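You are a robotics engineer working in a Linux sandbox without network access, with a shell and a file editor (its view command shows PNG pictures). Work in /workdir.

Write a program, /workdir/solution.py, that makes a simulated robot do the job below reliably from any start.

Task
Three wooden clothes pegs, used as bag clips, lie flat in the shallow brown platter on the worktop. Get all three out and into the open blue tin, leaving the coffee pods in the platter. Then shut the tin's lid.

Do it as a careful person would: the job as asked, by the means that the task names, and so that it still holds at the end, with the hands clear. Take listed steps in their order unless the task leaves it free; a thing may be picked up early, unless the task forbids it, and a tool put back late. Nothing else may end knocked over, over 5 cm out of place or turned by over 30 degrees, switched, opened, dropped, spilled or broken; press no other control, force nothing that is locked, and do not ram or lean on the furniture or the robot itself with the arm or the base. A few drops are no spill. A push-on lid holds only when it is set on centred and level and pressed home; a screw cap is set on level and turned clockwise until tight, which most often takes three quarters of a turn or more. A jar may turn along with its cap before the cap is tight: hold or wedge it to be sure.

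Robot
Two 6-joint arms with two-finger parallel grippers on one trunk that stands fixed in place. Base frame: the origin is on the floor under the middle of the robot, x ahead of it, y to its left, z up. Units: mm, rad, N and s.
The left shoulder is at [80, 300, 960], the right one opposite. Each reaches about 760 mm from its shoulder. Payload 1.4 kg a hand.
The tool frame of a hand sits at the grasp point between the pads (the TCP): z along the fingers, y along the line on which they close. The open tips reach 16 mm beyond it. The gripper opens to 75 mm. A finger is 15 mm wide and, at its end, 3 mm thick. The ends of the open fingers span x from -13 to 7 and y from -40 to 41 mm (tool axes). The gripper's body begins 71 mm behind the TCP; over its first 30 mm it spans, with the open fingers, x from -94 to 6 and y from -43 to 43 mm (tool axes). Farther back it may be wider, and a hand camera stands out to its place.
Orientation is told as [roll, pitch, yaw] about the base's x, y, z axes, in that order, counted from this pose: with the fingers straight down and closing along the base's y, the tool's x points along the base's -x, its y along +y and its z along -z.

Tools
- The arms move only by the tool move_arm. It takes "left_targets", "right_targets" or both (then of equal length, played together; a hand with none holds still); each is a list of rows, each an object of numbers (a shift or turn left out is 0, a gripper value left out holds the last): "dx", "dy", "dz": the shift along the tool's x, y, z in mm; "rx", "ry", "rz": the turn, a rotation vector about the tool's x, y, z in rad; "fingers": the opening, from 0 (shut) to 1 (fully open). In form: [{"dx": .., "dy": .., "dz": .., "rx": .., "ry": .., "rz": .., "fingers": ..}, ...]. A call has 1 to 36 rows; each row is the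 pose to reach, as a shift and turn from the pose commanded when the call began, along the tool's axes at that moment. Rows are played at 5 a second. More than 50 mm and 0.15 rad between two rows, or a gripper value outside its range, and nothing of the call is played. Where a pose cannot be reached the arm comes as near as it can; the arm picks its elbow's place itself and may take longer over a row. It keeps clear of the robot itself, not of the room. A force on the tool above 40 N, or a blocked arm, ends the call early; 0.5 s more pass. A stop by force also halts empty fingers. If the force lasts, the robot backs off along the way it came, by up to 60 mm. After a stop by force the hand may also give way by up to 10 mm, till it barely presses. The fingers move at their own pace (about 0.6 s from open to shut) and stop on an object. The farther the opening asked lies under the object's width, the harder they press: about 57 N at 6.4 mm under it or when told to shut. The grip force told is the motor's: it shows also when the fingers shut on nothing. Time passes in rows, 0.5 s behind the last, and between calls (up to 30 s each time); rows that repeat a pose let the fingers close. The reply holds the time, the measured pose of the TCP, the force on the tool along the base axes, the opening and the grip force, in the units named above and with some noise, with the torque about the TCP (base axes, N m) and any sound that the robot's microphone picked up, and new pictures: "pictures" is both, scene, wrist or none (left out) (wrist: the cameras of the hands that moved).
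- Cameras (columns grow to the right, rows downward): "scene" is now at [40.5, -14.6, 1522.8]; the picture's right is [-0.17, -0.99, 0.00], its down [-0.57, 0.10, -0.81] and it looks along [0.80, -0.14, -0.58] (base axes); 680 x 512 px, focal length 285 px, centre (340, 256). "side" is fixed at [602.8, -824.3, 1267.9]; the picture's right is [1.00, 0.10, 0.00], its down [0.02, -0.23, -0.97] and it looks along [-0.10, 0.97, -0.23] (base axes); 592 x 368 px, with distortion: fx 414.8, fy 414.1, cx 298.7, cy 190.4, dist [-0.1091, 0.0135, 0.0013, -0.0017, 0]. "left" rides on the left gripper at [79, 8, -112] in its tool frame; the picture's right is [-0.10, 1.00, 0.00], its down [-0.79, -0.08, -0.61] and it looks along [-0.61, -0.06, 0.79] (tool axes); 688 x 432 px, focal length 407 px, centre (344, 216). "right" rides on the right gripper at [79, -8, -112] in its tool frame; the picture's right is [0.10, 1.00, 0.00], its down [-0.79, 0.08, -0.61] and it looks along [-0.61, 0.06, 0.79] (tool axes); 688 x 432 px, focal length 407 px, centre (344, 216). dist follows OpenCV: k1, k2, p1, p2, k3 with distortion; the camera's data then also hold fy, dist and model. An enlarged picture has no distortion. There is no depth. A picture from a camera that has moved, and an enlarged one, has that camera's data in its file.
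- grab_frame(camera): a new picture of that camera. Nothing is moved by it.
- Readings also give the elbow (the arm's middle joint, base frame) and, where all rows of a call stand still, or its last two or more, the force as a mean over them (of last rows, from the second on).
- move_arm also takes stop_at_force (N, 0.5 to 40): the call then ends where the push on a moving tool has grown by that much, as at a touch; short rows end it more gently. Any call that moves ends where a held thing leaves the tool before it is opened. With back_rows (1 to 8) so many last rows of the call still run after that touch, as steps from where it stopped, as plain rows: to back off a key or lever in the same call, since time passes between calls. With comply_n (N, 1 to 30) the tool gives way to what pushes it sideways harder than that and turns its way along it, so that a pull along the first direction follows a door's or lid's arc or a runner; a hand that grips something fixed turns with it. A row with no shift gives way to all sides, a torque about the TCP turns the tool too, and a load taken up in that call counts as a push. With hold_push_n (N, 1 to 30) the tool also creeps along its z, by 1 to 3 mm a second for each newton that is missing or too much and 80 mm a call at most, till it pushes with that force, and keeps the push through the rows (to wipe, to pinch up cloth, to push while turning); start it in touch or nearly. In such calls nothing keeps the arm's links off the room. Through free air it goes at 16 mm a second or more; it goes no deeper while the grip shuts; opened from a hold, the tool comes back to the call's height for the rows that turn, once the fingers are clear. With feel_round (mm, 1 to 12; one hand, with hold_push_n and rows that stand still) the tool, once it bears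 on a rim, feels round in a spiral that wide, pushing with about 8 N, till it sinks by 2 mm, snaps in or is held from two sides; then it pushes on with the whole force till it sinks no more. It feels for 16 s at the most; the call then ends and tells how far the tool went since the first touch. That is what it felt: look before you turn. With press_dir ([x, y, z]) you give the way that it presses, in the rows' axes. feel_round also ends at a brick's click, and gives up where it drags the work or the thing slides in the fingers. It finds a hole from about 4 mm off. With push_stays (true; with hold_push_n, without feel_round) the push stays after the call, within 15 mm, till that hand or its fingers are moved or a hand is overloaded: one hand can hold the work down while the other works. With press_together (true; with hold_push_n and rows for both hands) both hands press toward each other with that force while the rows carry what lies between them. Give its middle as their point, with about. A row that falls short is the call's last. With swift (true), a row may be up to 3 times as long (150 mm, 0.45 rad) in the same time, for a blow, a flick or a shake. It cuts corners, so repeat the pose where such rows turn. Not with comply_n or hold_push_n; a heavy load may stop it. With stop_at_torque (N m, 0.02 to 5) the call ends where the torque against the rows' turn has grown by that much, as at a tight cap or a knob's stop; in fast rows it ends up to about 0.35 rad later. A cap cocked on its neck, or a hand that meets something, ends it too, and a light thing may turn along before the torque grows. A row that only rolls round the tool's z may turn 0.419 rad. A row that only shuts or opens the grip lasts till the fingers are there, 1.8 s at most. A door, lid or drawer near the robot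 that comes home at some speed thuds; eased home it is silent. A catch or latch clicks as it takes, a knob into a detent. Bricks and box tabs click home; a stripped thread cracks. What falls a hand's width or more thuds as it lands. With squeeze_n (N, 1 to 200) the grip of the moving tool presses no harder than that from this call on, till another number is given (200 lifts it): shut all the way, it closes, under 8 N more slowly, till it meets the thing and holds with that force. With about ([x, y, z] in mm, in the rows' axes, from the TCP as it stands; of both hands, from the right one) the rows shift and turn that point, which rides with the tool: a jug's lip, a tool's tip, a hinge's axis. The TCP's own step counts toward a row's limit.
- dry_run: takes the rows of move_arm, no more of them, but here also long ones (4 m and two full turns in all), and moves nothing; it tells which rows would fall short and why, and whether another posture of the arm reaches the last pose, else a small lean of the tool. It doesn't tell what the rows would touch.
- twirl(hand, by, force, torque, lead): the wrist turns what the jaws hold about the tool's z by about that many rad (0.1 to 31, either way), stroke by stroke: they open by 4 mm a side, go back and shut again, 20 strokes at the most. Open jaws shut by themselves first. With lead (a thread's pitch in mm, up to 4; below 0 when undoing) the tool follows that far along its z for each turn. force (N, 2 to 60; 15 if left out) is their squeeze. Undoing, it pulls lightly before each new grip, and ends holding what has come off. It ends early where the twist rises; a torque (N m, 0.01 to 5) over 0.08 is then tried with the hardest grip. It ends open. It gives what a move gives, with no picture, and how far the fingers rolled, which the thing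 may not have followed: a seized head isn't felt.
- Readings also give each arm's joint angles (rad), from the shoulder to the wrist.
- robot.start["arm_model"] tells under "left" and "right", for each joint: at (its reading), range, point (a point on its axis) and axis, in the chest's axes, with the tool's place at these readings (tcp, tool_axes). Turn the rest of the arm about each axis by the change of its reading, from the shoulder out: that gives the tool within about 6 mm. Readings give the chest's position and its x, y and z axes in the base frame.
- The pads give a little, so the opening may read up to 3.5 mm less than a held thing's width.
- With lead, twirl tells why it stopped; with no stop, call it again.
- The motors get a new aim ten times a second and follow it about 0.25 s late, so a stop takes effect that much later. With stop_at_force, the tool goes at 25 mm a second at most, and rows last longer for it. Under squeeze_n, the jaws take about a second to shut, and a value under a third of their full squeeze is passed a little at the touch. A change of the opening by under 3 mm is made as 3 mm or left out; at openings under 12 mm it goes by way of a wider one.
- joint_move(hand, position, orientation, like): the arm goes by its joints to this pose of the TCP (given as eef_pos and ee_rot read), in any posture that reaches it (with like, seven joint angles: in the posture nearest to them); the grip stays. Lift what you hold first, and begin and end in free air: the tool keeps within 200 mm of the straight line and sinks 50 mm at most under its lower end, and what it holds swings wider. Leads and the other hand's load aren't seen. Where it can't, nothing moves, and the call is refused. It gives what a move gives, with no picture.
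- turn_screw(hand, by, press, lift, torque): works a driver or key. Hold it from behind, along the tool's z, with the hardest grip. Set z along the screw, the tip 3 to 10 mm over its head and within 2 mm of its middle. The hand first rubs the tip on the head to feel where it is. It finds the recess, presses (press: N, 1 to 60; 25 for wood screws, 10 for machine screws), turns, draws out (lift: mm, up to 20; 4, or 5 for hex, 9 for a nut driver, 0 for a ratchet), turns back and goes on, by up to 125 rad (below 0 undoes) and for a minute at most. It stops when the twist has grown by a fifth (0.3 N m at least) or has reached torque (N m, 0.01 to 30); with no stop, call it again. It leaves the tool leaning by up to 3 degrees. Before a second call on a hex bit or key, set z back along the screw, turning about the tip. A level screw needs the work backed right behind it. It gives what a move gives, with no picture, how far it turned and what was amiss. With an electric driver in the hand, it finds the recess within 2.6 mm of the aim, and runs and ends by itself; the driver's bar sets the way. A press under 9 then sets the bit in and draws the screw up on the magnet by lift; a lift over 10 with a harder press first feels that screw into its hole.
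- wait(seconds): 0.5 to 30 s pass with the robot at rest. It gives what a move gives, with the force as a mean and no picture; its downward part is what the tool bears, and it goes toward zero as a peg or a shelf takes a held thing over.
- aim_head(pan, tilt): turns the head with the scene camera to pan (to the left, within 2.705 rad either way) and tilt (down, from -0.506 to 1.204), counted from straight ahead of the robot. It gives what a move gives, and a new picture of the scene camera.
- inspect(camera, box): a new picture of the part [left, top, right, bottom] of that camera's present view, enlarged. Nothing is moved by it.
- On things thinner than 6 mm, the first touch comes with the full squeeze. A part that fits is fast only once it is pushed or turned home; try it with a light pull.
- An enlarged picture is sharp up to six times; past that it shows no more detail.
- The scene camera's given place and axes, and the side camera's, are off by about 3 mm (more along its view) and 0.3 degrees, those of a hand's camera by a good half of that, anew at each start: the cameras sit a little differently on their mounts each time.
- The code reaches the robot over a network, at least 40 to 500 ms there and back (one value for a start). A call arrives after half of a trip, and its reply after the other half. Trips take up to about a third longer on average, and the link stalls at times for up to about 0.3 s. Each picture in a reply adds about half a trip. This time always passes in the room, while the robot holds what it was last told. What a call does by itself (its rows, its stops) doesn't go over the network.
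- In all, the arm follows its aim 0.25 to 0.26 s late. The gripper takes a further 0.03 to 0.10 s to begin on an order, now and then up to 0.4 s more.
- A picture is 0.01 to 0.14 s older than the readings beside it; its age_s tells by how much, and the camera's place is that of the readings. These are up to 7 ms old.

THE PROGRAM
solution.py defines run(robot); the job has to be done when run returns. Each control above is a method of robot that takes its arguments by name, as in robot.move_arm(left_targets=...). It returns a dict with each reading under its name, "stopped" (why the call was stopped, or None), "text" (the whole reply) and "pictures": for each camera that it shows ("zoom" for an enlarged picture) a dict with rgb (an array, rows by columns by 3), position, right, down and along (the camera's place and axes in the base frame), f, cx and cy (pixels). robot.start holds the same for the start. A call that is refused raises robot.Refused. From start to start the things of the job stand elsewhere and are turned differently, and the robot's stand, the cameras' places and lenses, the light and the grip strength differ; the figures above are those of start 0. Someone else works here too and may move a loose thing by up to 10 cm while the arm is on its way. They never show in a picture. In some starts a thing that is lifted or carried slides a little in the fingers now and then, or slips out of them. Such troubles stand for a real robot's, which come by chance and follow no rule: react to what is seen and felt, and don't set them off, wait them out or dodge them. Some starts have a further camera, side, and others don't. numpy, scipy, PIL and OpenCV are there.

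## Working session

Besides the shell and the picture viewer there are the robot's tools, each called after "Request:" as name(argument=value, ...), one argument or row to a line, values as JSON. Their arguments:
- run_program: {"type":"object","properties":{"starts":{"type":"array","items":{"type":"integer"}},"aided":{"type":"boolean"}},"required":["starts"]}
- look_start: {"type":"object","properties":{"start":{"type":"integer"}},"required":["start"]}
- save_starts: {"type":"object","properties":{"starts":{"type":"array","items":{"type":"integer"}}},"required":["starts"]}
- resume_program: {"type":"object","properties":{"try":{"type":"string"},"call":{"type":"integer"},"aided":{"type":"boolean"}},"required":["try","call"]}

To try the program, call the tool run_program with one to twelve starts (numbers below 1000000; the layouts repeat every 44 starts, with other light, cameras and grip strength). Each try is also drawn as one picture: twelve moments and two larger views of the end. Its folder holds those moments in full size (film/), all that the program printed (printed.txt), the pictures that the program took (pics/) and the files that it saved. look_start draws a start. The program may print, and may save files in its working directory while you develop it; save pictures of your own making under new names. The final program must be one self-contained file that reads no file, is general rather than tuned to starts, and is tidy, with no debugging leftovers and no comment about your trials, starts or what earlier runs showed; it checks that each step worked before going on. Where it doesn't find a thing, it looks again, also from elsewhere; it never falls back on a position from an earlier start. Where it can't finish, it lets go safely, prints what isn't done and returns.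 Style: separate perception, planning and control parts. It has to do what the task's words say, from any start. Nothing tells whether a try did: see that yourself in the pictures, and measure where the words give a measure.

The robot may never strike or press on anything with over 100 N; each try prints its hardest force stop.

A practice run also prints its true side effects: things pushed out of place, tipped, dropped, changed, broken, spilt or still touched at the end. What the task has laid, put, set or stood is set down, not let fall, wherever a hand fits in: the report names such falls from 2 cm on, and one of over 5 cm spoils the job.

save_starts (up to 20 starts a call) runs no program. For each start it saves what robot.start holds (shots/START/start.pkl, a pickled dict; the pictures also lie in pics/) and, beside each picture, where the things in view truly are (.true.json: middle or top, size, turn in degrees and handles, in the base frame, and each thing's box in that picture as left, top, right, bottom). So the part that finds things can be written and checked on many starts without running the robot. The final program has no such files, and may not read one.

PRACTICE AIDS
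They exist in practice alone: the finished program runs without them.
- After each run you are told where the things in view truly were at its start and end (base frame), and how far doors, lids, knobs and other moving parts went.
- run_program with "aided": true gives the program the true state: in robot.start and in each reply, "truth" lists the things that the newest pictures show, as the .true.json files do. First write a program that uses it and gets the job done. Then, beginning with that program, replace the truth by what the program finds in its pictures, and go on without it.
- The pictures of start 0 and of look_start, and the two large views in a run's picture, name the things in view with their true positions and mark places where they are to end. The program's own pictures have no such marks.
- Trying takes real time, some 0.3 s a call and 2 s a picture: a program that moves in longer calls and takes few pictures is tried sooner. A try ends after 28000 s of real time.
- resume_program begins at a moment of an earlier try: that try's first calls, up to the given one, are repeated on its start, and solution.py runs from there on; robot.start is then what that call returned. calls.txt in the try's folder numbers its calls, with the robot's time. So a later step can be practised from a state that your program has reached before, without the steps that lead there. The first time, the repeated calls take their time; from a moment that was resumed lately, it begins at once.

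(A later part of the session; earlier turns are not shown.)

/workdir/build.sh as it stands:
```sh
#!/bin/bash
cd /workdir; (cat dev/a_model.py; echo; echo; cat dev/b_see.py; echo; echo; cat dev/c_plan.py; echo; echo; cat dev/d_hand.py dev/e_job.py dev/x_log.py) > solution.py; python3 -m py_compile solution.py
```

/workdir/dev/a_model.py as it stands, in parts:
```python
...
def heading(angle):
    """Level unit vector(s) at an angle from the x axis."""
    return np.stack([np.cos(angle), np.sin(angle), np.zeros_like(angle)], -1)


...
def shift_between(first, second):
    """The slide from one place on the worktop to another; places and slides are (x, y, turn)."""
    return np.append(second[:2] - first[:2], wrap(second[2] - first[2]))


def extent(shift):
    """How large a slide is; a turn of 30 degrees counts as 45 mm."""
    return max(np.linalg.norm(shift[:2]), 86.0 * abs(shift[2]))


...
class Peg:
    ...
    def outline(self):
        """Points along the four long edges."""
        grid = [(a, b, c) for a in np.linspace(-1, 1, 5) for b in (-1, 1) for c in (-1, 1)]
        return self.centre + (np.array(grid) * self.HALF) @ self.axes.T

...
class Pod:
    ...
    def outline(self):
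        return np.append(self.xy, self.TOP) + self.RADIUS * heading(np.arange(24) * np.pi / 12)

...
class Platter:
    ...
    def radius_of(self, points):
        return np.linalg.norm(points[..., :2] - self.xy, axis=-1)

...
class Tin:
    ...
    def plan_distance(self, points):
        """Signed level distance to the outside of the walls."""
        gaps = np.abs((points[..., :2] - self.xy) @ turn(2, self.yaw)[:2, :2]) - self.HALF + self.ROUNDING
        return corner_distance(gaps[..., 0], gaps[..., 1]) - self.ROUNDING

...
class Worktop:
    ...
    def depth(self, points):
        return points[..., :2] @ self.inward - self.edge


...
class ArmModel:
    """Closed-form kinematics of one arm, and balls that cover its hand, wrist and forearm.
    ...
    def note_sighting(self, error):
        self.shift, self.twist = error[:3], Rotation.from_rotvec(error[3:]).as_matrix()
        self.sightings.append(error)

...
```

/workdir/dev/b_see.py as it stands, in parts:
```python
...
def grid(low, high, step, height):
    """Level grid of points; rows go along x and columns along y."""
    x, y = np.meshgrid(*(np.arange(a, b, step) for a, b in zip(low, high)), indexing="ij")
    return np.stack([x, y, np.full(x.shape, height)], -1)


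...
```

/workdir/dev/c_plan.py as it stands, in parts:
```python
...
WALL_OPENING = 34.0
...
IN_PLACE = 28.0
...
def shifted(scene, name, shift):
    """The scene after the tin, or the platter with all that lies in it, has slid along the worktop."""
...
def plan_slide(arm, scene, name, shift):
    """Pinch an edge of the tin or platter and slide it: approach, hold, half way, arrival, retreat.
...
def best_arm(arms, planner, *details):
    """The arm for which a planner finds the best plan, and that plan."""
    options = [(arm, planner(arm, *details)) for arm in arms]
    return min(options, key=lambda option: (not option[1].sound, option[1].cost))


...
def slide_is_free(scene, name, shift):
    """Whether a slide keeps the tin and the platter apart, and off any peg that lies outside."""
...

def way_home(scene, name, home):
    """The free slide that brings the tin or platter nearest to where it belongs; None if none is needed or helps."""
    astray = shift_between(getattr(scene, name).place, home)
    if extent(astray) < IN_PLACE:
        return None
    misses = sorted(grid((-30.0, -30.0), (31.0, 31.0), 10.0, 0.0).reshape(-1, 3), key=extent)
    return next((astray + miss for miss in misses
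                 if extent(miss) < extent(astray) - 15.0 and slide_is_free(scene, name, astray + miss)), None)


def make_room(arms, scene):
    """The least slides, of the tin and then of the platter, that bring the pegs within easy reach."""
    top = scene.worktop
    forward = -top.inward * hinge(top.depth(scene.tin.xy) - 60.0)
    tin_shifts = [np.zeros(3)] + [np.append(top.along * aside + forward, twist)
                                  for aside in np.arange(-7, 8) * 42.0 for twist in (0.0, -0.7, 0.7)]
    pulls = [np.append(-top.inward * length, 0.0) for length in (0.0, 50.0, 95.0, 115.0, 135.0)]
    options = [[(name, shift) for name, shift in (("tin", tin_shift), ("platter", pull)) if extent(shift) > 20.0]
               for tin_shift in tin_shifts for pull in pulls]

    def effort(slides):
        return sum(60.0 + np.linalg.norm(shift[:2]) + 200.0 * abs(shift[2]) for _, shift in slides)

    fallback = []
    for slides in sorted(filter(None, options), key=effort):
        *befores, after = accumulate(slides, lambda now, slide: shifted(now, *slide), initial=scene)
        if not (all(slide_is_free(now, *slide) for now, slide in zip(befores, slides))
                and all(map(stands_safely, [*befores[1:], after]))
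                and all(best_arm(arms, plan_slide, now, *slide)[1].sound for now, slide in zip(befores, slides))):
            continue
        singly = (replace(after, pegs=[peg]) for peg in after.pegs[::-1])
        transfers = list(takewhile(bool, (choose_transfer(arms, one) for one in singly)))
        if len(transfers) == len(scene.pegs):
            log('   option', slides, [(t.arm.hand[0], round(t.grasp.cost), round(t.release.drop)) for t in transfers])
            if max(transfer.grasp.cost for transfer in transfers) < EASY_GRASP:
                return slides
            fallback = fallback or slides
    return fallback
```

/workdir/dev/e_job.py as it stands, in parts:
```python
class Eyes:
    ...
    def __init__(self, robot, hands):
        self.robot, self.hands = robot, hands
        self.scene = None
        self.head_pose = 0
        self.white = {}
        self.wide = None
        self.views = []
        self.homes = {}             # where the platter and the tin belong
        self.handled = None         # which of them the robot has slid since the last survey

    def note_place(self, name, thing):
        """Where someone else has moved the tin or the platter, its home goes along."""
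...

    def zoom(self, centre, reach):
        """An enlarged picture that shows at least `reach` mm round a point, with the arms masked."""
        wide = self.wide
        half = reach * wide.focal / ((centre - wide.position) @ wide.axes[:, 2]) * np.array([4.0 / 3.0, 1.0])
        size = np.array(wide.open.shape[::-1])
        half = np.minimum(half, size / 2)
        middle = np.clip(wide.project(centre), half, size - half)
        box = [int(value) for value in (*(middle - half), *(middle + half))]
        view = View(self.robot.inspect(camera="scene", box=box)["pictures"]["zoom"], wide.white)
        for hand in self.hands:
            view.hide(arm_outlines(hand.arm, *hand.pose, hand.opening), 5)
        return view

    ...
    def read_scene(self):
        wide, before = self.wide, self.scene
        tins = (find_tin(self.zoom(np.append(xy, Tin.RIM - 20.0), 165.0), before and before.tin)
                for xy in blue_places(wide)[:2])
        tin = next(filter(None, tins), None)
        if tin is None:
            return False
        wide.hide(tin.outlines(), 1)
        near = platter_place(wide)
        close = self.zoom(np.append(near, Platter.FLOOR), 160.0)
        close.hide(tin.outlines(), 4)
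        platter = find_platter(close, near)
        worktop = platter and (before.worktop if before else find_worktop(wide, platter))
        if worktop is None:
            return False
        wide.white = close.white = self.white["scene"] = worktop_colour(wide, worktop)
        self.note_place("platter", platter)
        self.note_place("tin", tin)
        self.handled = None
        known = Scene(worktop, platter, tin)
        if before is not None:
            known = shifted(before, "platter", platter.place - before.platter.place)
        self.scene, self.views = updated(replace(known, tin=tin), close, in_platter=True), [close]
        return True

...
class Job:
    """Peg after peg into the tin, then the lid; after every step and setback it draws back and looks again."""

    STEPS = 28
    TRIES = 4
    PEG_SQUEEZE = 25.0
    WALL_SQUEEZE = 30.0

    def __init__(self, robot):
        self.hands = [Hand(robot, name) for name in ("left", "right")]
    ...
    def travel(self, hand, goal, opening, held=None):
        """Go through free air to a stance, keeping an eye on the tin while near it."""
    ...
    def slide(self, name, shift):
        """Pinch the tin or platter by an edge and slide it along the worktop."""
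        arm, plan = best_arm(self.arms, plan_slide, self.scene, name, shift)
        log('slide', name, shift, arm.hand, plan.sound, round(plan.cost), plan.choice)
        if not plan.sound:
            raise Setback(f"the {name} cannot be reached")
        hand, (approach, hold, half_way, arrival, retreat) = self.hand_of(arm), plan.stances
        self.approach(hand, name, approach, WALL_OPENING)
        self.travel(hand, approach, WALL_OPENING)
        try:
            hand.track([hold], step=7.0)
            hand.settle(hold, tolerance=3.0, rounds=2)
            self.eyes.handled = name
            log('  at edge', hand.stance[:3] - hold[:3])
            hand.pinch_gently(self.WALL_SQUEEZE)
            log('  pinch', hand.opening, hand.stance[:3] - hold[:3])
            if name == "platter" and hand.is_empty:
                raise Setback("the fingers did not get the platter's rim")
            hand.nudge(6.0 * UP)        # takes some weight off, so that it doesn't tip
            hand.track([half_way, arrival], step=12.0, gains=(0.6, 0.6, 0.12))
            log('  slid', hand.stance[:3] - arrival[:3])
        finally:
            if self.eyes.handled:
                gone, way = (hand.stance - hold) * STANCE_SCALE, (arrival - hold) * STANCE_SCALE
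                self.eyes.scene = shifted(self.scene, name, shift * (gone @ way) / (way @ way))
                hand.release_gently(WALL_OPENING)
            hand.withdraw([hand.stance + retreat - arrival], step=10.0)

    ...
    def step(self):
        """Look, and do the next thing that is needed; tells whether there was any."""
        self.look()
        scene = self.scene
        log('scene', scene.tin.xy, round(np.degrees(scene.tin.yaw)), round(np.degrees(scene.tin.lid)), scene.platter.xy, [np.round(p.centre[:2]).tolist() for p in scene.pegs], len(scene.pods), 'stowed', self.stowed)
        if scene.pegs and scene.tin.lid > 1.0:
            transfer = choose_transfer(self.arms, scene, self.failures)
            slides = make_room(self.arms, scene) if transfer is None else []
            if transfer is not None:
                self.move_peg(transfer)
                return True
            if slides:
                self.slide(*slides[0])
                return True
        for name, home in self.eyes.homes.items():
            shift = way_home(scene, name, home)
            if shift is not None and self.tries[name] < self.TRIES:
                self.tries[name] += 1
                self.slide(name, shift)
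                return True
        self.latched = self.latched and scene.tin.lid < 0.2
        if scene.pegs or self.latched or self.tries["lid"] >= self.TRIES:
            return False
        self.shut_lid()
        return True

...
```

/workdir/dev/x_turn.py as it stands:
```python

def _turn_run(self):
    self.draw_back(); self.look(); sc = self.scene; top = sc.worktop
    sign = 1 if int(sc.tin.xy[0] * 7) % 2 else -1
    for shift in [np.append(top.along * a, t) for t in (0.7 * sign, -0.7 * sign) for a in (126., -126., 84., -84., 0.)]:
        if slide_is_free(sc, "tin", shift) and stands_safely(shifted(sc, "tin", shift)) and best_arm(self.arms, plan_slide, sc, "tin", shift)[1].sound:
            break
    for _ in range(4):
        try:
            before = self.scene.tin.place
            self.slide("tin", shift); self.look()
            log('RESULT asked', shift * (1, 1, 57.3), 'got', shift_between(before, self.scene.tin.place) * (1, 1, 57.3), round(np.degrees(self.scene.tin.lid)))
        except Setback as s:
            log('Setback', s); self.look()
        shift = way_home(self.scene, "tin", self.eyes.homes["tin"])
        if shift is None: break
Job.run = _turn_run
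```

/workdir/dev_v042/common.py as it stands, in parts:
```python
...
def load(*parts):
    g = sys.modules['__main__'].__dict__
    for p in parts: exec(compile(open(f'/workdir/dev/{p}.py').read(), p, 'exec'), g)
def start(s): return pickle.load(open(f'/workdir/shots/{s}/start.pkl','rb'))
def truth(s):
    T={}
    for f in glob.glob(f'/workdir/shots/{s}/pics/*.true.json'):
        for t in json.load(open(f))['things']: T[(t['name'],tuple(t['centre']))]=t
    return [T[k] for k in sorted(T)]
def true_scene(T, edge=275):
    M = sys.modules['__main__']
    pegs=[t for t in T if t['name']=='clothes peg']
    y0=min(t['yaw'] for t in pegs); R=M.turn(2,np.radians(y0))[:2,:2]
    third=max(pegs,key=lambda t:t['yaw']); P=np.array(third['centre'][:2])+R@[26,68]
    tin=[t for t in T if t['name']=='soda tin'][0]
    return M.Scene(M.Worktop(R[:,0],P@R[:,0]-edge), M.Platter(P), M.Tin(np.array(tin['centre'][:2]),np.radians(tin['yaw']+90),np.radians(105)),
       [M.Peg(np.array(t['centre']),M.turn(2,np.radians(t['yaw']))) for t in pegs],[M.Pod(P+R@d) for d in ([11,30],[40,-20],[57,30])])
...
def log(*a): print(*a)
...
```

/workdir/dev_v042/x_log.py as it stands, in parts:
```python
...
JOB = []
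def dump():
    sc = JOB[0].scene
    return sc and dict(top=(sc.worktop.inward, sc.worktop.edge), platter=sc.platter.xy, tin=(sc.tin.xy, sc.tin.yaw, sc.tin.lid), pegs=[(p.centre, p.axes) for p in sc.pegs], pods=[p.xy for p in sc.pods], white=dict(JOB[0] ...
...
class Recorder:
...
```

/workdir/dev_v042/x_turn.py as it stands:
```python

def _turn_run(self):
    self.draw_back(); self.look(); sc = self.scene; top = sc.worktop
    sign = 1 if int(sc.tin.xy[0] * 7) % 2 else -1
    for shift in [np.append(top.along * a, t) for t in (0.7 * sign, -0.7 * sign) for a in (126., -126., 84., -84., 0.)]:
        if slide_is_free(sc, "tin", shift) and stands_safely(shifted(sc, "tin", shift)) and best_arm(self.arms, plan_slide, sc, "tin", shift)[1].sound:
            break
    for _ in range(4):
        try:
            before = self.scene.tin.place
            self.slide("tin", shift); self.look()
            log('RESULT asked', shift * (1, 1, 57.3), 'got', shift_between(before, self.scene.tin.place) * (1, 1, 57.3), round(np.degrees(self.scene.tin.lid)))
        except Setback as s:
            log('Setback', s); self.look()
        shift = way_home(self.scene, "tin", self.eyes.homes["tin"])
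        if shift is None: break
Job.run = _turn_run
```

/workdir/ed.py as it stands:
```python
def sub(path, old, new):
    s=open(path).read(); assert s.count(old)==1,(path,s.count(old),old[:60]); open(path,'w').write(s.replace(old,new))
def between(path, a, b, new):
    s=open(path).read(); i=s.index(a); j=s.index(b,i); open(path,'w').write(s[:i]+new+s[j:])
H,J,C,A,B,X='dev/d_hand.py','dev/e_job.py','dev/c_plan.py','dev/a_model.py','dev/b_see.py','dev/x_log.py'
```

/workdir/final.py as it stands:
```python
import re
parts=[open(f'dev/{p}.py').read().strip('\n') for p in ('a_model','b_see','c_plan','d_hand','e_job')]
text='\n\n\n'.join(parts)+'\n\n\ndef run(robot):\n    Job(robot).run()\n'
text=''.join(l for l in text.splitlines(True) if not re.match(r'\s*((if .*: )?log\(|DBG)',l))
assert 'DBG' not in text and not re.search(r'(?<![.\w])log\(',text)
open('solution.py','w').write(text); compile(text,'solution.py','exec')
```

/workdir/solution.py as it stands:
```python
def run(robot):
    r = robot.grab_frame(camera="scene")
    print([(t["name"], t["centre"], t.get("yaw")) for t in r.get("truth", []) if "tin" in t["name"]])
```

```bash
cd /workdir && cat > dev/x_resume.py <<'EOF'

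def run(robot):
    buf = io.StringIO(); R = Recorder(robot)
    R.start = dict(robot.start, pictures={h: robot.grab_frame(camera=h)['pictures'][h] for h in ('left', 'right')})
    try:
        with contextlib.redirect_stdout(buf):
            try:
                JOB[:] = [Job(R)]; job = JOB[0]; job.stowed = 3; job.draw_back = lambda: None
                for h in job.hands: h.adrift = True
                job.eyes.homes['tin'] = np.array(HOME) * (1, 1, np.pi / 180) + (0, 0, np.pi / 2)
                job.run()
            except Exception: traceback.print_exc(file=buf); raise
    finally:
        open('log.txt','w').write(buf.getvalue()); pickle.dump(R.pics, open('pics.pkl','wb'))
EOF
./build.sh; cat dev/x_resume.py >> solution.py; echo "HOME = (490., 163., -51.)" >> solution.py
```

```text
(no output)
```

Request:
resume_program(
  try="043_start170",
  call=277,
)

```text
start 170: the program ran to its end; ended at 495 s after 86 calls; force stops 0; side effects: none; picture: runs/055_start170/film.png
truly, at the start (base frame, mm): clothes peg middle [605.0, -55.0, 891.0], turned 0.0 degrees; soda tin middle [490.0, 163.0, 937.0], turned -51.0 degrees; clothes peg middle [602.0, -95.0, 891.0], turned 0.0 degrees; clothes peg middle [634.0, -148.0, 891.0], turned 8.0 degrees; soda tin lid middle [538.0, 201.0, 1040.0], turned to 105.0 degrees (shut 0.0, open 105.0); coffee maker switch middle [646.0, 310.0, 898.0], turned to -10.0 degrees (shut -10.0, open 10.0); cutlery drawer middle [600.0, -88.0, 728.0], slid to 0.0 (shut 0.0, open 368.0); baking cupboard door middle [425.0, 262.0, 494.0], turned to 0.0 degrees (shut 0.0, open 105.0); platter middle [660.0, -80.0, 899.0], turned 0.0 degrees; coffee jug middle [701.0, 362.0, 1010.0], turned 150.0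 degrees; sink left door middle [425.0, -428.0, 494.0], turned to 0.0 degrees (shut 0.0, open 105.0); coffee pad middle [700.0, 500.0, 899.0], turned 0.0 degrees; coffee pod middle [700.0, -100.0, 897.0], turned 0.0 degrees; coffee pod middle [671.0, -50.0, 897.0], turned 0.0 degrees
truly, at the end (base frame, mm): clothes peg middle [489.0, 166.0, 890.0], turned -59.0 degrees; soda tin middle [491.0, 162.0, 937.0], turned -49.0 degrees; clothes peg middle [505.0, 183.0, 889.0], turned -60.0 degrees; clothes peg middle [493.0, 155.0, 902.0], turned 34.0 degrees; soda tin lid middle [490.0, 161.0, 1000.0], turned to -0.0 degrees (shut 0.0, open 105.0); coffee maker switch middle [646.0, 310.0, 898.0], turned to -10.0 degrees (shut -10.0, open 10.0)
truly, parts that move: soda tin lid turns from 0 (shut) to 105 (open) degrees: 105 at the start, -0 to 105 on the way, -0 at the end; coffee maker switch turns from -10 (shut) to 10 (open) degrees: -10 at the start, -10 to -10 on the way, -10 at the end; cutlery drawer slides from 0 (shut) to 368 (open) mm: 0 at the start, 0 to 0 on the way, 0 at the end; baking cupboard door turns from 0 (shut) to 105 (open) degrees: 0 at the start, 0 to 0 on the way, 0 at the end; sink left door turns from 0 (shut) to 105 (open) degrees: 0 at the start, 0 to 0 on the way, 0 at the end; pod machine lid turns from 0 (shut) to 100 (open) degrees: -0 at the start, -0 to -0 on the way, -0 at the end; pod coffee machine cup key slides from 0 (shut) to 3 (open) mm: -0 at the start, -0 to -0 on the way, -0 at the end
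```

```bash
cd /workdir && cat runs/054_start170/log.txt | cut -c1-170; ./build.sh; cat dev/x_resume.py >> solution.py; echo "HOME = (459., 224., -4.)" >> solution.py
```

```text
cat: runs/054_start170/log.txt: No such file or directory
```

Request:
resume_program(
  try="021_start100",
  call=338,
)

```text
start 100: the program ran to its end; ended at 494 s after 98 calls; force stops 0; side effects: none; picture: runs/056_start100/film.png
truly, at the start (base frame, mm): clothes peg middle [605.0, -5.0, 891.0], turned 0.0 degrees; soda tin middle [459.0, 224.0, 937.0], turned -4.0 degrees; clothes peg middle [602.0, -45.0, 891.0], turned 0.0 degrees; clothes peg middle [634.0, -98.0, 891.0], turned 8.0 degrees; soda tin lid middle [463.0, 285.0, 1040.0], turned to 105.0 degrees (shut 0.0, open 105.0); coffee maker switch middle [646.0, 360.0, 898.0], turned to -10.0 degrees (shut -10.0, open 10.0); sink left door middle [425.0, -378.0, 494.0], turned to 0.0 degrees (shut 0.0, open 105.0); baking cupboard door middle [425.0, 312.0, 494.0], turned to 0.0 degrees (shut 0.0, open 105.0); cutlery drawer middle [600.0, -38.0, 728.0], slid to 0.0 (shut 0.0, open 368.0); platter middle [660.0, -30.0, 899.0], turned 0.0 degrees; coffee pod middle [671.0, 0.0, 897.0], turned 0.0 degrees
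truly, at the end (base frame, mm): clothes peg middle [454.0, 222.0, 889.0], turned -8.0 degrees; soda tin middle [453.0, 224.0, 937.0], turned -6.0 degrees; clothes peg middle [450.0, 237.0, 890.0], turned -8.0 degrees; clothes peg middle [456.0, 196.0, 889.0], turned -13.0 degrees; soda tin lid middle [453.0, 223.0, 1000.0], turned to -0.0 degrees (shut 0.0, open 105.0); coffee maker switch middle [646.0, 360.0, 898.0], turned to -10.0 degrees (shut -10.0, open 10.0)
truly, parts that move: soda tin lid turns from 0 (shut) to 105 (open) degrees: 105 at the start, -0 to 105 on the way, -0 at the end; coffee maker switch turns from -10 (shut) to 10 (open) degrees: -10 at the start, -10 to -10 on the way, -10 at the end; sink left door turns from 0 (shut) to 105 (open) degrees: 0 at the start, 0 to 0 on the way, 0 at the end; baking cupboard door turns from 0 (shut) to 105 (open) degrees: 0 at the start, 0 to 0 on the way, 0 at the end; cutlery drawer slides from 0 (shut) to 368 (open) mm: 0 at the start, 0 to 0 on the way, 0 at the end; pod machine lid turns from 0 (shut) to 100 (open) degrees: -0 at the start, -0 to -0 on the way, -0 at the end; pod coffee machine cup key slides from 0 (shut) to 3 (open) mm: -0 at the start, -0 to -0 on the way, -0 at the end; kettle lid turns from 0 (shut) to 82 (open) degrees: -0 at the start, -0 to -0 on the way, -0 at the end
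```

```bash
cd /workdir && cut -c1-150 runs/055_start170/log.txt | grep -v tracked; grep -l "HOME platter" runs/*/log.txt; cat > t_first.py <<'EOF'
import sys; sys.path.insert(0,'dev')
from common import *
import re
rows=[]
for f in sorted(glob.glob('runs/*/log.txt')):
    run,s=re.match(r'runs/(\d+)_start(\d+)',f).groups(); s=int(s)
    if int(run)<19 or int(run)>43: continue
    L=open(f).read().splitlines()
    m=[l for l in L if re.match(r'\d+ scene',l)]
    if not m: continue
    t,x,y,yaw=re.match(r'(\d+) scene \[\s*(\S+)\s+(\S+?)\s*\] (\S+)',m[0]).groups()
    T=[t for t in truth(s%44) if t['name']=='soda tin'][0]
    d=np.array([float(x),float(y)])-T['centre'][:2]
    rows.append((np.linalg.norm(d),run,s,t,d,(float(yaw)-90-T['yaw']+180)%360-180))
print(len(rows))
for r in sorted(rows,key=lambda r:-r[0])[:12]: print(r)
print([ (r[1],r[2],r[3]) for r in rows if int(r[3])>12])
EOF
python3 t_first.py
```

```text
371    worktop 0.16 [-169.5  319.5]
371 scene [556.  109.1] 56 105 [645.9 -75.4] [] 3 stowed 3
371 slide tin [-66.   53.9  -0.3] left True 11 [ 3.  1.  0. -0.]
371   viewpoint True 1 [-10.4 -15.9 -32.1  -0.1  -0.    0. ]
384   sight tin [-4.  4. -0.] [-0.2  1.1 -1.1] 0.63 [8278, 8275, 8282]
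397   at edge [0.  0.6 0.9]
404   pinch 7.5 [0.6 0.3 0.8]
412   slid [-1.4 -0.4  0.7]
429    worktop 0.21 [-28.5 159. ]
429 scene [487.4 162.4] 40 105 [645.8 -74.9] [] 3 stowed 3
429 shut left True 9
441   viewpoint True 12 [-19.2  34.4  78.7   0.1   0.    0.1]
446   sight tin [-5.  2.  7.] [0.2 2.2 0.7] 0.89 [29946, 29945, 29942]
471   touch True [ 0.4 -0.5 10.3]
482   pressed True [ 0.9 -1.8  7.7] wrist [0.27, -0.21, -1.16] [32. 79. 14.] 6 [[42.  2.  2. 15.  1. -1. -5.  6. -1.]]
491    worktop 0.23 [-78.  133.5]
491 scene [491.4 163.3] 38 0 [645.9 -75. ] [] 3 stowed 3
491 The pegs are in the tin and its lid is shut.
runs/029_start122/log.txt
101
(np.float64(11.543396380615173), '020', 101, '8', array([10.9,  3.8]), -1.0)
(np.float64(10.301941564578991), '042', 161, '6', array([  0.2, -10.3]), 1.0)
(np.float64(9.86154146165803), '034', 893, '8', array([-9.1,  3.8]), 0.0)
(np.float64(9.500526301210897), '039', 135, '6', array([-9.5,  0.1]), -1.0)
(np.float64(9.500526301210897), '040', 135, '6', array([-9.5,  0.1]), -1.0)
(np.float64(8.586617494683217), '023', 114, '7', array([3.8, 7.7]), -2.0)
(np.float64(8.241965784932598), '040', 145, '8', array([-4.8, -6.7]), -1.0)
(np.float64(8.052949770115296), '042', 163, '54', array([-3.8, -7.1]), 0.0)
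(np.float64(8.041144197189857), '042', 168, '7', array([-1.5, -7.9]), 0.0)
(np.float64(7.900632886041449), '020', 91, '7', array([-7.9, -0.1]), -1.0)
(np.float64(7.8771822373232165), '019', 39, '44', array([-6.6,  4.3]), -3.0)
(np.float64(7.7794601355107105), '020', 90, '6', array([-5.6, -5.4]), -1.0)
[('019', 39, '44'), ('019', 66, '33'), ('020', 88, '24'), ('020', 92, '25'), ('020', 96, '28'), ('021', 104, '28'), ('021', 89, '26'), ('021', 96, '28'), ('023', 104, '28'), ('023', 119, '43'), ('023', 96, '25'), ('029', 119, '44'), ('039', 132, '30'), ('039', 133, '33'), ('039', 136, '26'), ('039', 140, '26'), ('040', 140, '31'), ('040', 148, '35'), ('040', 154, '30'), ('042', 163, '54')]
```

```bash
cd /workdir && python3 - <<'EOF'
from ed import *
between(J,"        self.homes = {}  ","    def zoom(","""        self.homes = {}             # where the platter and the tin stood at first, and are to end

""")
sub(J,"""        self.note_place("platter", platter)
        self.note_place("tin", tin)
        self.handled = None
""","""        self.homes = self.homes or {"platter": platter.place, "tin": tin.place}
""")
sub(J,"""            self.note_place("tin", tin)
""","")
sub(J,"""        self.travel(hand, approach, WALL_OPENING)
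        try:
""","""        self.travel(hand, approach, WALL_OPENING)
        at_edge = False
        try:
""")
sub(J,"""            self.eyes.handled = name
""","""            at_edge = True
""")
sub(J,"""            if self.eyes.handled:
""","""            if at_edge:
""")
sub(J,'''"""Peg after peg into the tin, then the lid; after every step and setback it draws back and looks again."""''',
'''"""Peg after peg into the tin, the tin and platter back to their places, then the lid.

    After every step and every setback the arms draw back and the scene is looked at again.
    """''')
EOF
grep -n "handled\|note_place" dev/*.py; cat t_sim.py
```

```text
import os; os.environ['OMP_NUM_THREADS']=os.environ['OPENBLAS_NUM_THREADS']='1'
import sys; sys.path.insert(0,'dev')
from common import *
load('a_model','b_see','c_plan')
def log(*a): pass
def sim(L,seed,jump=True):
    rng=np.random.default_rng(seed); st=start(L); arms=[ArmModel(st,h) for h in ('left','right')]; sc=true_scene(truth(L))
    for a in arms: a.note_sighting(np.append(rng.normal(size=3)*6,rng.normal(size=3)*0.04))
    while jump:
        t=Tin(sc.tin.xy+heading(rng.uniform(0,7))[:2]*rng.uniform(50,100),sc.tin.yaw+rng.uniform(-.35,.35),sc.tin.lid)
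        if sc.worktop.depth(t.xy)>48 and t.plan_distance(sc.platter.outline()).min()>3 and sc.platter.radius_of(t.xy)>150: sc=replace(sc,tin=t); break
    homes=dict(platter=sc.platter.place,tin=sc.tin.place); out=[]; t0=time.time(); head=f"{L} {seed} tin {np.round(sc.tin.xy)} {np.degrees(wrap(sc.tin.yaw)):.0f} pl {np.round(sc.platter.xy)}"
    for _ in range(10):
        if not sc.pegs: break
        T=choose_transfer(arms,sc)
        if T: out.append(f"{T.arm.hand[0]}{T.grasp.cost:.0f}/{T.release.drop:.0f}"); sc=sc.without(T.peg); continue
        S=make_room(arms,sc)
        if not S: out.append('STUCK'); break
        out.append(f"S{S[0][0][0]}{np.round(S[0][1]*(1,1,57.3)).astype(int).tolist()}"); sc=shifted(sc,*S[0])
    for n,h in homes.items():
        s=way_home(sc,n,h)
        if s is not None:
            p=best_arm(arms,plan_slide,sc,n,s)[1]
            if not p.sound: out.append('NOHOME')
            sc=shifted(sc,n,s)
    a,p=best_arm(arms,plan_shutting,sc); out.append(f"L{p.cost:.0f}"+('' if p.sound else ' NOLID'))
    return head+' '+' '.join(out)+f" {time.time()-t0:.0f}s"
if __name__=='__main__':
    for a in sys.argv[1:]:
        L,s=map(int,a.split(':')); print(sim(L,s,s>=0 and s<100),flush=True)
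```

```bash
cd /workdir && cat > t_home.py <<'EOF'
import os; os.environ['OMP_NUM_THREADS']=os.environ['OPENBLAS_NUM_THREADS']='1'
import sys; sys.path.insert(0,'dev')
from common import *
load('a_model','b_see','c_plan')
def log(*a): pass
def case(L,seed):
    rng=np.random.default_rng(seed*100+L); st=start(L); arms=[ArmModel(st,h) for h in ('left','right')]; sc=true_scene(truth(L)); home=sc.tin.place
    for a in arms: a.note_sighting(np.append(rng.normal(size=3)*6,rng.normal(size=3)*0.04))
    while True:
        t=Tin(sc.tin.xy+heading(rng.uniform(0,7))[:2]*rng.uniform(50,100),sc.tin.yaw+rng.uniform(-.37,.37),sc.tin.lid)
        if sc.worktop.depth(t.xy)>48 and t.plan_distance(sc.platter.outline()).min()>3 and sc.platter.radius_of(t.xy)>150: break
    return arms,replace(sc,tin=t,pegs=[]),home
if __name__=='__main__':
  for L in range(int(sys.argv[1]),44,2):
    for seed in range(int(sys.argv[2])):
        arms,sc,home=case(L,seed); s=way_home(sc,'tin',home)
        if s is None: print(L,seed,'NOWAY',flush=True); continue
        a,p=best_arm(arms,plan_slide,sc,'tin',s)
        print(L,seed,'ok' if p.sound else 'UNSOUND',a.hand[0],round(p.cost),'edge',round(p.choice[0]),'tin',np.round(sc.tin.xy),'depth',round(sc.worktop.depth(sc.tin.xy)),'miss',round(extent(shift_between(shifted(sc,'tin',s).tin.place,home))),flush=True)
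EOF
(python3 t_home.py 0 8 > /tmp/h0.txt & python3 t_home.py 1 8 > /tmp/h1.txt; wait); cat /tmp/h0.txt /tmp/h1.txt | wc -l; cat /tmp/h0.txt /tmp/h1.txt | grep -v " ok "; cat /tmp/h0.txt /tmp/h1.txt | grep " ok " | sort -k5 -n -r | head -12;  cat /tmp/h0.txt /tmp/h1.txt | awk '{print $NF}' | sort -n | uniq -c; cat /tmp/h0.txt /tmp/h1.txt | awk '{print $7}' | sort -n | uniq -c
```

```text
352
22 1 UNSOUND l 2539 edge 4 tin [616. 121.] depth 81 miss 0
8 7 ok r 22 edge 3 tin [607. -49.] depth 72 miss 0
27 7 ok r 22 edge 4 tin [ 644. -139.] depth 69 miss 0
27 6 ok r 22 edge 4 tin [ 653. -106.] depth 51 miss 0
27 5 ok r 22 edge 4 tin [ 647. -129.] depth 64 miss 0
27 2 ok r 22 edge 2 tin [ 647. -151.] depth 79 miss 0
27 1 ok r 22 edge 2 tin [ 654. -131.] depth 70 miss 0
22 7 ok l 22 edge 4 tin [599. 120.] depth 64 miss 0
22 0 ok l 22 edge 4 tin [589.  92.] depth 54 miss 0
8 5 ok r 21 edge 3 tin [615. -34.] depth 80 miss 0
39 7 ok r 21 edge 3 tin [578.  72.] depth 93 miss 0
39 5 ok r 21 edge 3 tin [567.  70.] depth 82 miss 0
39 0 ok r 21 edge 3 tin [534. 213.] depth 49 miss 0
    352 0
     39 0
    101 1
     37 2
    110 3
     65 4
```

```bash
cd /workdir && cat > /tmp/t.py <<'EOF'
exec(open('/workdir/t_home.py').read().split("if __name__")[0])
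arms,sc,home=case(22,1); s=way_home(sc,'tin',home); print(home,sc.tin.place,s,sc.platter.xy)
for a in arms:
    t0=time.time(); p=plan_slide(a,sc,'tin',s); print(a.hand,p.sound,p.cost,DBG['slide'],time.time()-t0)
misses = sorted(grid((-30.0, -30.0), (31.0, 31.0), 10.0, 0.0).reshape(-1, 3), key=extent)
for m in misses[:30]:
    a,p=best_arm(arms,plan_slide,sc,'tin',s+m); print(m,slide_is_free(sc,'tin',s+m),p.sound,round(p.cost))
for sh in (s*(1,1,0),s*(0,0,1),s*.5):
    a,p=best_arm(arms,plan_slide,sc,'tin',sh); print(sh,p.sound,round(p.cost))
EOF
python3 /tmp/t.py
```

```text
[575.    40.     3.46] [615.71 121.07   3.17] [-40.71 -81.07   0.29] [810.  20.]
left False 2538.9428631115647 (array([  4.  ,  -1.  , -56.67,  -0.68]), [np.float64(6.113770067683561), np.float64(16.206087715149103), np.float64(-0.46802273994624954)]) 0.18123292922973633
right False 17842.671746312186 (array([ 3.  ,  1.  , 99.2 ,  0.58]), [np.float64(-13.82165287182113), np.float64(15.18251390510012), np.float64(-0.7735107679798148)]) 0.08141231536865234
[0. 0. 0.] True False 2539
[-10.   0.   0.] True False 2539
[  0. -10.   0.] True False 2539
[ 0. 10.  0.] True False 2539
[10.  0.  0.] True False 2538
[-10. -10.   0.] True False 2539
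[-10.  10.   0.] True False 2540
[ 10. -10.   0.] True False 2537
[10. 10.  0.] True False 2538
[-20.   0.   0.] True False 2540
[  0. -20.   0.] True False 2538
[ 0. 20.  0.] True False 2540
[20.  0.  0.] True False 2536
[-20. -10.   0.] True False 2540
[-20.  10.   0.] True False 2540
[-10. -20.   0.] True False 2539
[-10.  20.   0.] True False 2540
[ 10. -20.   0.] True False 2537
[10. 20.  0.] True False 2539
[ 20. -10.   0.] True False 2536
[20. 10.  0.] True False 2537
[-20. -20.   0.] True False 2539
[-20.  20.   0.] True False 2539
[ 20. -20.   0.] True False 2536
[20. 20.  0.] True False 2537
[-30.   0.   0.] True False 2540
[  0. -30.   0.] True False 2538
[ 0. 30.  0.] True False 2540
[30.  0.  0.] False False 2534
[-30. -10.   0.] True False 2540
[-40.71 -81.07   0.  ] True 3
[-0.   -0.    0.29] False 1810
[-20.35 -40.53   0.15] True 4
```

```bash
cd /workdir && python3 - <<'EOF'
from ed import *
between(C,"def way_home(","def make_room(",'''def way_home(arms, scene, name, home):
    """The possible slide that brings the tin or platter nearest to its place; None if none is needed or helps."""
    astray = shift_between(getattr(scene, name).place, home)
    if extent(astray) < IN_PLACE:
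        return None
    misses = np.concatenate([grid((-30.0, -30.0), (31.0, 31.0), 10.0, twist).reshape(-1, 3)
                             for twist in np.unique(astray[2] * np.array([0.0, -0.5, -1.0]))])
    shifts = (astray + miss for miss in sorted(misses, key=extent) if extent(miss) < extent(astray) - 15.0)
    return next((shift for shift in shifts
                 if slide_is_free(scene, name, shift) and best_arm(arms, plan_slide, scene, name, shift)[1].sound), None)


''')
sub(J,"""            shift = way_home(scene, name, home)
            if shift is not None and self.tries[name] < self.TRIES:
""","""            shift = way_home(self.arms, scene, name, home) if self.tries[name] < self.TRIES else None
            if shift is not None:
""")
EOF
sed -i 's/way_home(sc,/way_home(arms,sc,/' t_home.py t_sim.py; sed -i 's/way_home(self.scene/way_home(self.arms, self.scene/' dev/x_turn.py
python3 - <<'EOF'
s=open('/workdir/t_sim.py').read()
s=s.replace("    while jump:","    homes=dict(platter=sc.platter.place,tin=sc.tin.place)\n    while jump:").replace("    homes=dict(platter=sc.platter.place,tin=sc.tin.place); out","    out")
s=s.replace("    a,p=best_arm(arms,plan_shutting,sc)","        if extent(shift_between(getattr(sc,n).place,h))>20: out.append(f'ASTRAY {n} {extent(shift_between(getattr(sc,n).place,h)):.0f}')\n    a,p=best_arm(arms,plan_shutting,sc)")
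open('/workdir/t_sim.py','w').write(s)
EOF
(timeout 560 python3 t_sim.py $(for L in $(seq 0 2 43); do echo $L:11 $L:12; done) > /tmp/s0.txt & timeout 560 python3 t_sim.py $(for L in $(seq 1 2 43); do echo $L:11 $L:12; done) > /tmp/s1.txt; wait); cat /tmp/s0.txt /tmp/s1.txt | wc -l; grep -h "STUCK\|NO\|ASTRAY\| S[tp]" /tmp/s0.txt /tmp/s1.txt
```

```text
63
0 11 tin [ 540. -127.] -15 pl [ 760. -130.] r16/31 St[0, -84, 0] r0/36 r17/35 L26 11s
8 11 tin [586. -41.] 146 pl [810.  20.] St[0, -126, 0] Sp[-95, 0, 0] r20/36 r7/34 r4/39 L86 40s
8 12 tin [600.  79.] 172 pl [810.  20.] St[-5, 210, 0] Sp[-115, 0, 0] l0/71 l0/73 l23/117 L96 68s
22 11 tin [586. 117.] -163 pl [810.  20.] St[0, 84, 0] Sp[-115, 0, 0] l38/63 l7/73 l5/69 L95 56s
22 12 tin [584.  96.] -151 pl [810.  20.] St[0, 84, 0] Sp[-95, 0, 0] l38/36 l5/38 l2/38 L92 25s
13 11 tin [689.  24.] -43 pl [ 860. -130.] St[-44, 0, 0] Sp[-50, 0, 0] r2/116 r19/116 r54/110 L339 32s
13 12 tin [675. 125.] -46 pl [ 860. -130.] St[-30, -42, 0] Sp[-95, 0, 0] r1/111 r3/110 r8/108 L346 39s
27 11 tin [ 582. -220.] -51 pl [ 728. -346.] r95/38 St[-75, -44, 0] r2/31 r42/32 L29 10s
```

```bash
cd /workdir && diff -r dev_v042/e_job.py dev/e_job.py | head -120; python3 final.py && python3 lint.py && ./build.sh && tail -3 solution.py; pgrep -fa t_sim
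```

```text
15,25c15
<         self.homes = {}             # where the platter and the tin belong
<         self.handled = None         # which of them the robot has slid since the last survey
< 
<     def note_place(self, name, thing):
<         """Where someone else has moved the tin or the platter, its home goes along."""
<         home = self.homes.setdefault(name, thing.place)
<         if self.scene is not None and name != self.handled:
<             shift = shift_between(getattr(self.scene, name).place, thing.place)
<             if np.linalg.norm(shift[:2]) > 25.0:
<                 self.homes[name] = home + shift
<                 log('  HOME', name, self.homes[name])
---
>         self.homes = {}             # where the platter and the tin stood at first, and are to end
52c42,43
<         tins = (find_tin(self.zoom(np.append(xy, Tin.RIM - 20.0), 165.0), before and before.tin) for xy in blue_places(wide)[:2])
---
>         tins = (find_tin(self.zoom(np.append(xy, Tin.RIM - 20.0), 165.0), before and before.tin)
>                 for xy in blue_places(wide)[:2])
65,68c56,59
<         self.note_place("platter", platter)
<         self.note_place("tin", tin)
<         self.handled = None
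<         known = shifted(before, "platter", platter.place - before.platter.place) if before else Scene(worktop, platter, tin)
---
>         self.homes = self.homes or {"platter": platter.place, "tin": tin.place}
>         known = Scene(worktop, platter, tin)
>         if before is not None:
>             known = shifted(before, "platter", platter.place - before.platter.place)
84d74
<             self.note_place("tin", tin)
101c91
<         """Find the hand's true pose from its picture of the tin or platter; the corrected view, or None if they disagree."""
---
>         """Find the hand's true pose from its picture of the tin or platter; the corrected view, or None at a misfit."""
107c97,98
<         error = sight_hand(tip, tin_score(view, scene.tin) if name == "tin" else platter_score(view, scene), hand.arm.sightings)
---
>         score = tin_score(view, scene.tin) if name == "tin" else platter_score(view, scene)
>         error = sight_hand(tip, score, hand.arm.sightings)
121c112,115
<     """Peg after peg into the tin, then the lid; after every step and setback it draws back and looks again."""
---
>     """Peg after peg into the tin, the tin and platter back to their places, then the lid.
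> 
>     After every step and every setback the arms draw back and the scene is looked at again.
>     """
228,229c222,223
<             touched = hand.touch_down(low[2])
<             log('  touch', touched, hand.stance[:3] - low[:3])
---
>             hand.touch_down(low[2])
>             log('  touch', hand.stance[:3] - low[:3])
265c259,260
<             if self.eyes.tin_has_moved() and self.scene.tin.plan_distance(carried(release.held.outline(), *hand.pose)).max() > 0.0:
---
>             peg = carried(release.held.outline(), *hand.pose)
>             if self.eyes.tin_has_moved() and self.scene.tin.plan_distance(peg).max() > 0.0:
272c267,268
<                 hand.grip(0.0, self.PEG_SQUEEZE)        # shows that the peg is gone; open fingers could jam in the tin's mouth
---
>                 # Shutting shows that the peg is gone, and shut fingers can't jam in the tin's mouth.
>                 hand.grip(0.0, self.PEG_SQUEEZE)
316a313
>         at_edge = False
320c317
<             self.eyes.handled = name
---
>             at_edge = True
330c327
<             if self.eyes.handled:
---
>             if at_edge:
377,378c374,375
<             shift = way_home(scene, name, home)
<             if shift is not None and self.tries[name] < self.TRIES:
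---
>             shift = way_home(self.arms, scene, name, home) if self.tries[name] < self.TRIES else None
>             if shift is not None:
unused ['__init__']
undefined set()
[]
            except Exception: traceback.print_exc(file=buf); raise
    finally:
        open('log.txt','w').write(buf.getvalue()); pickle.dump(R.pics, open('pics.pkl','wb'))
```

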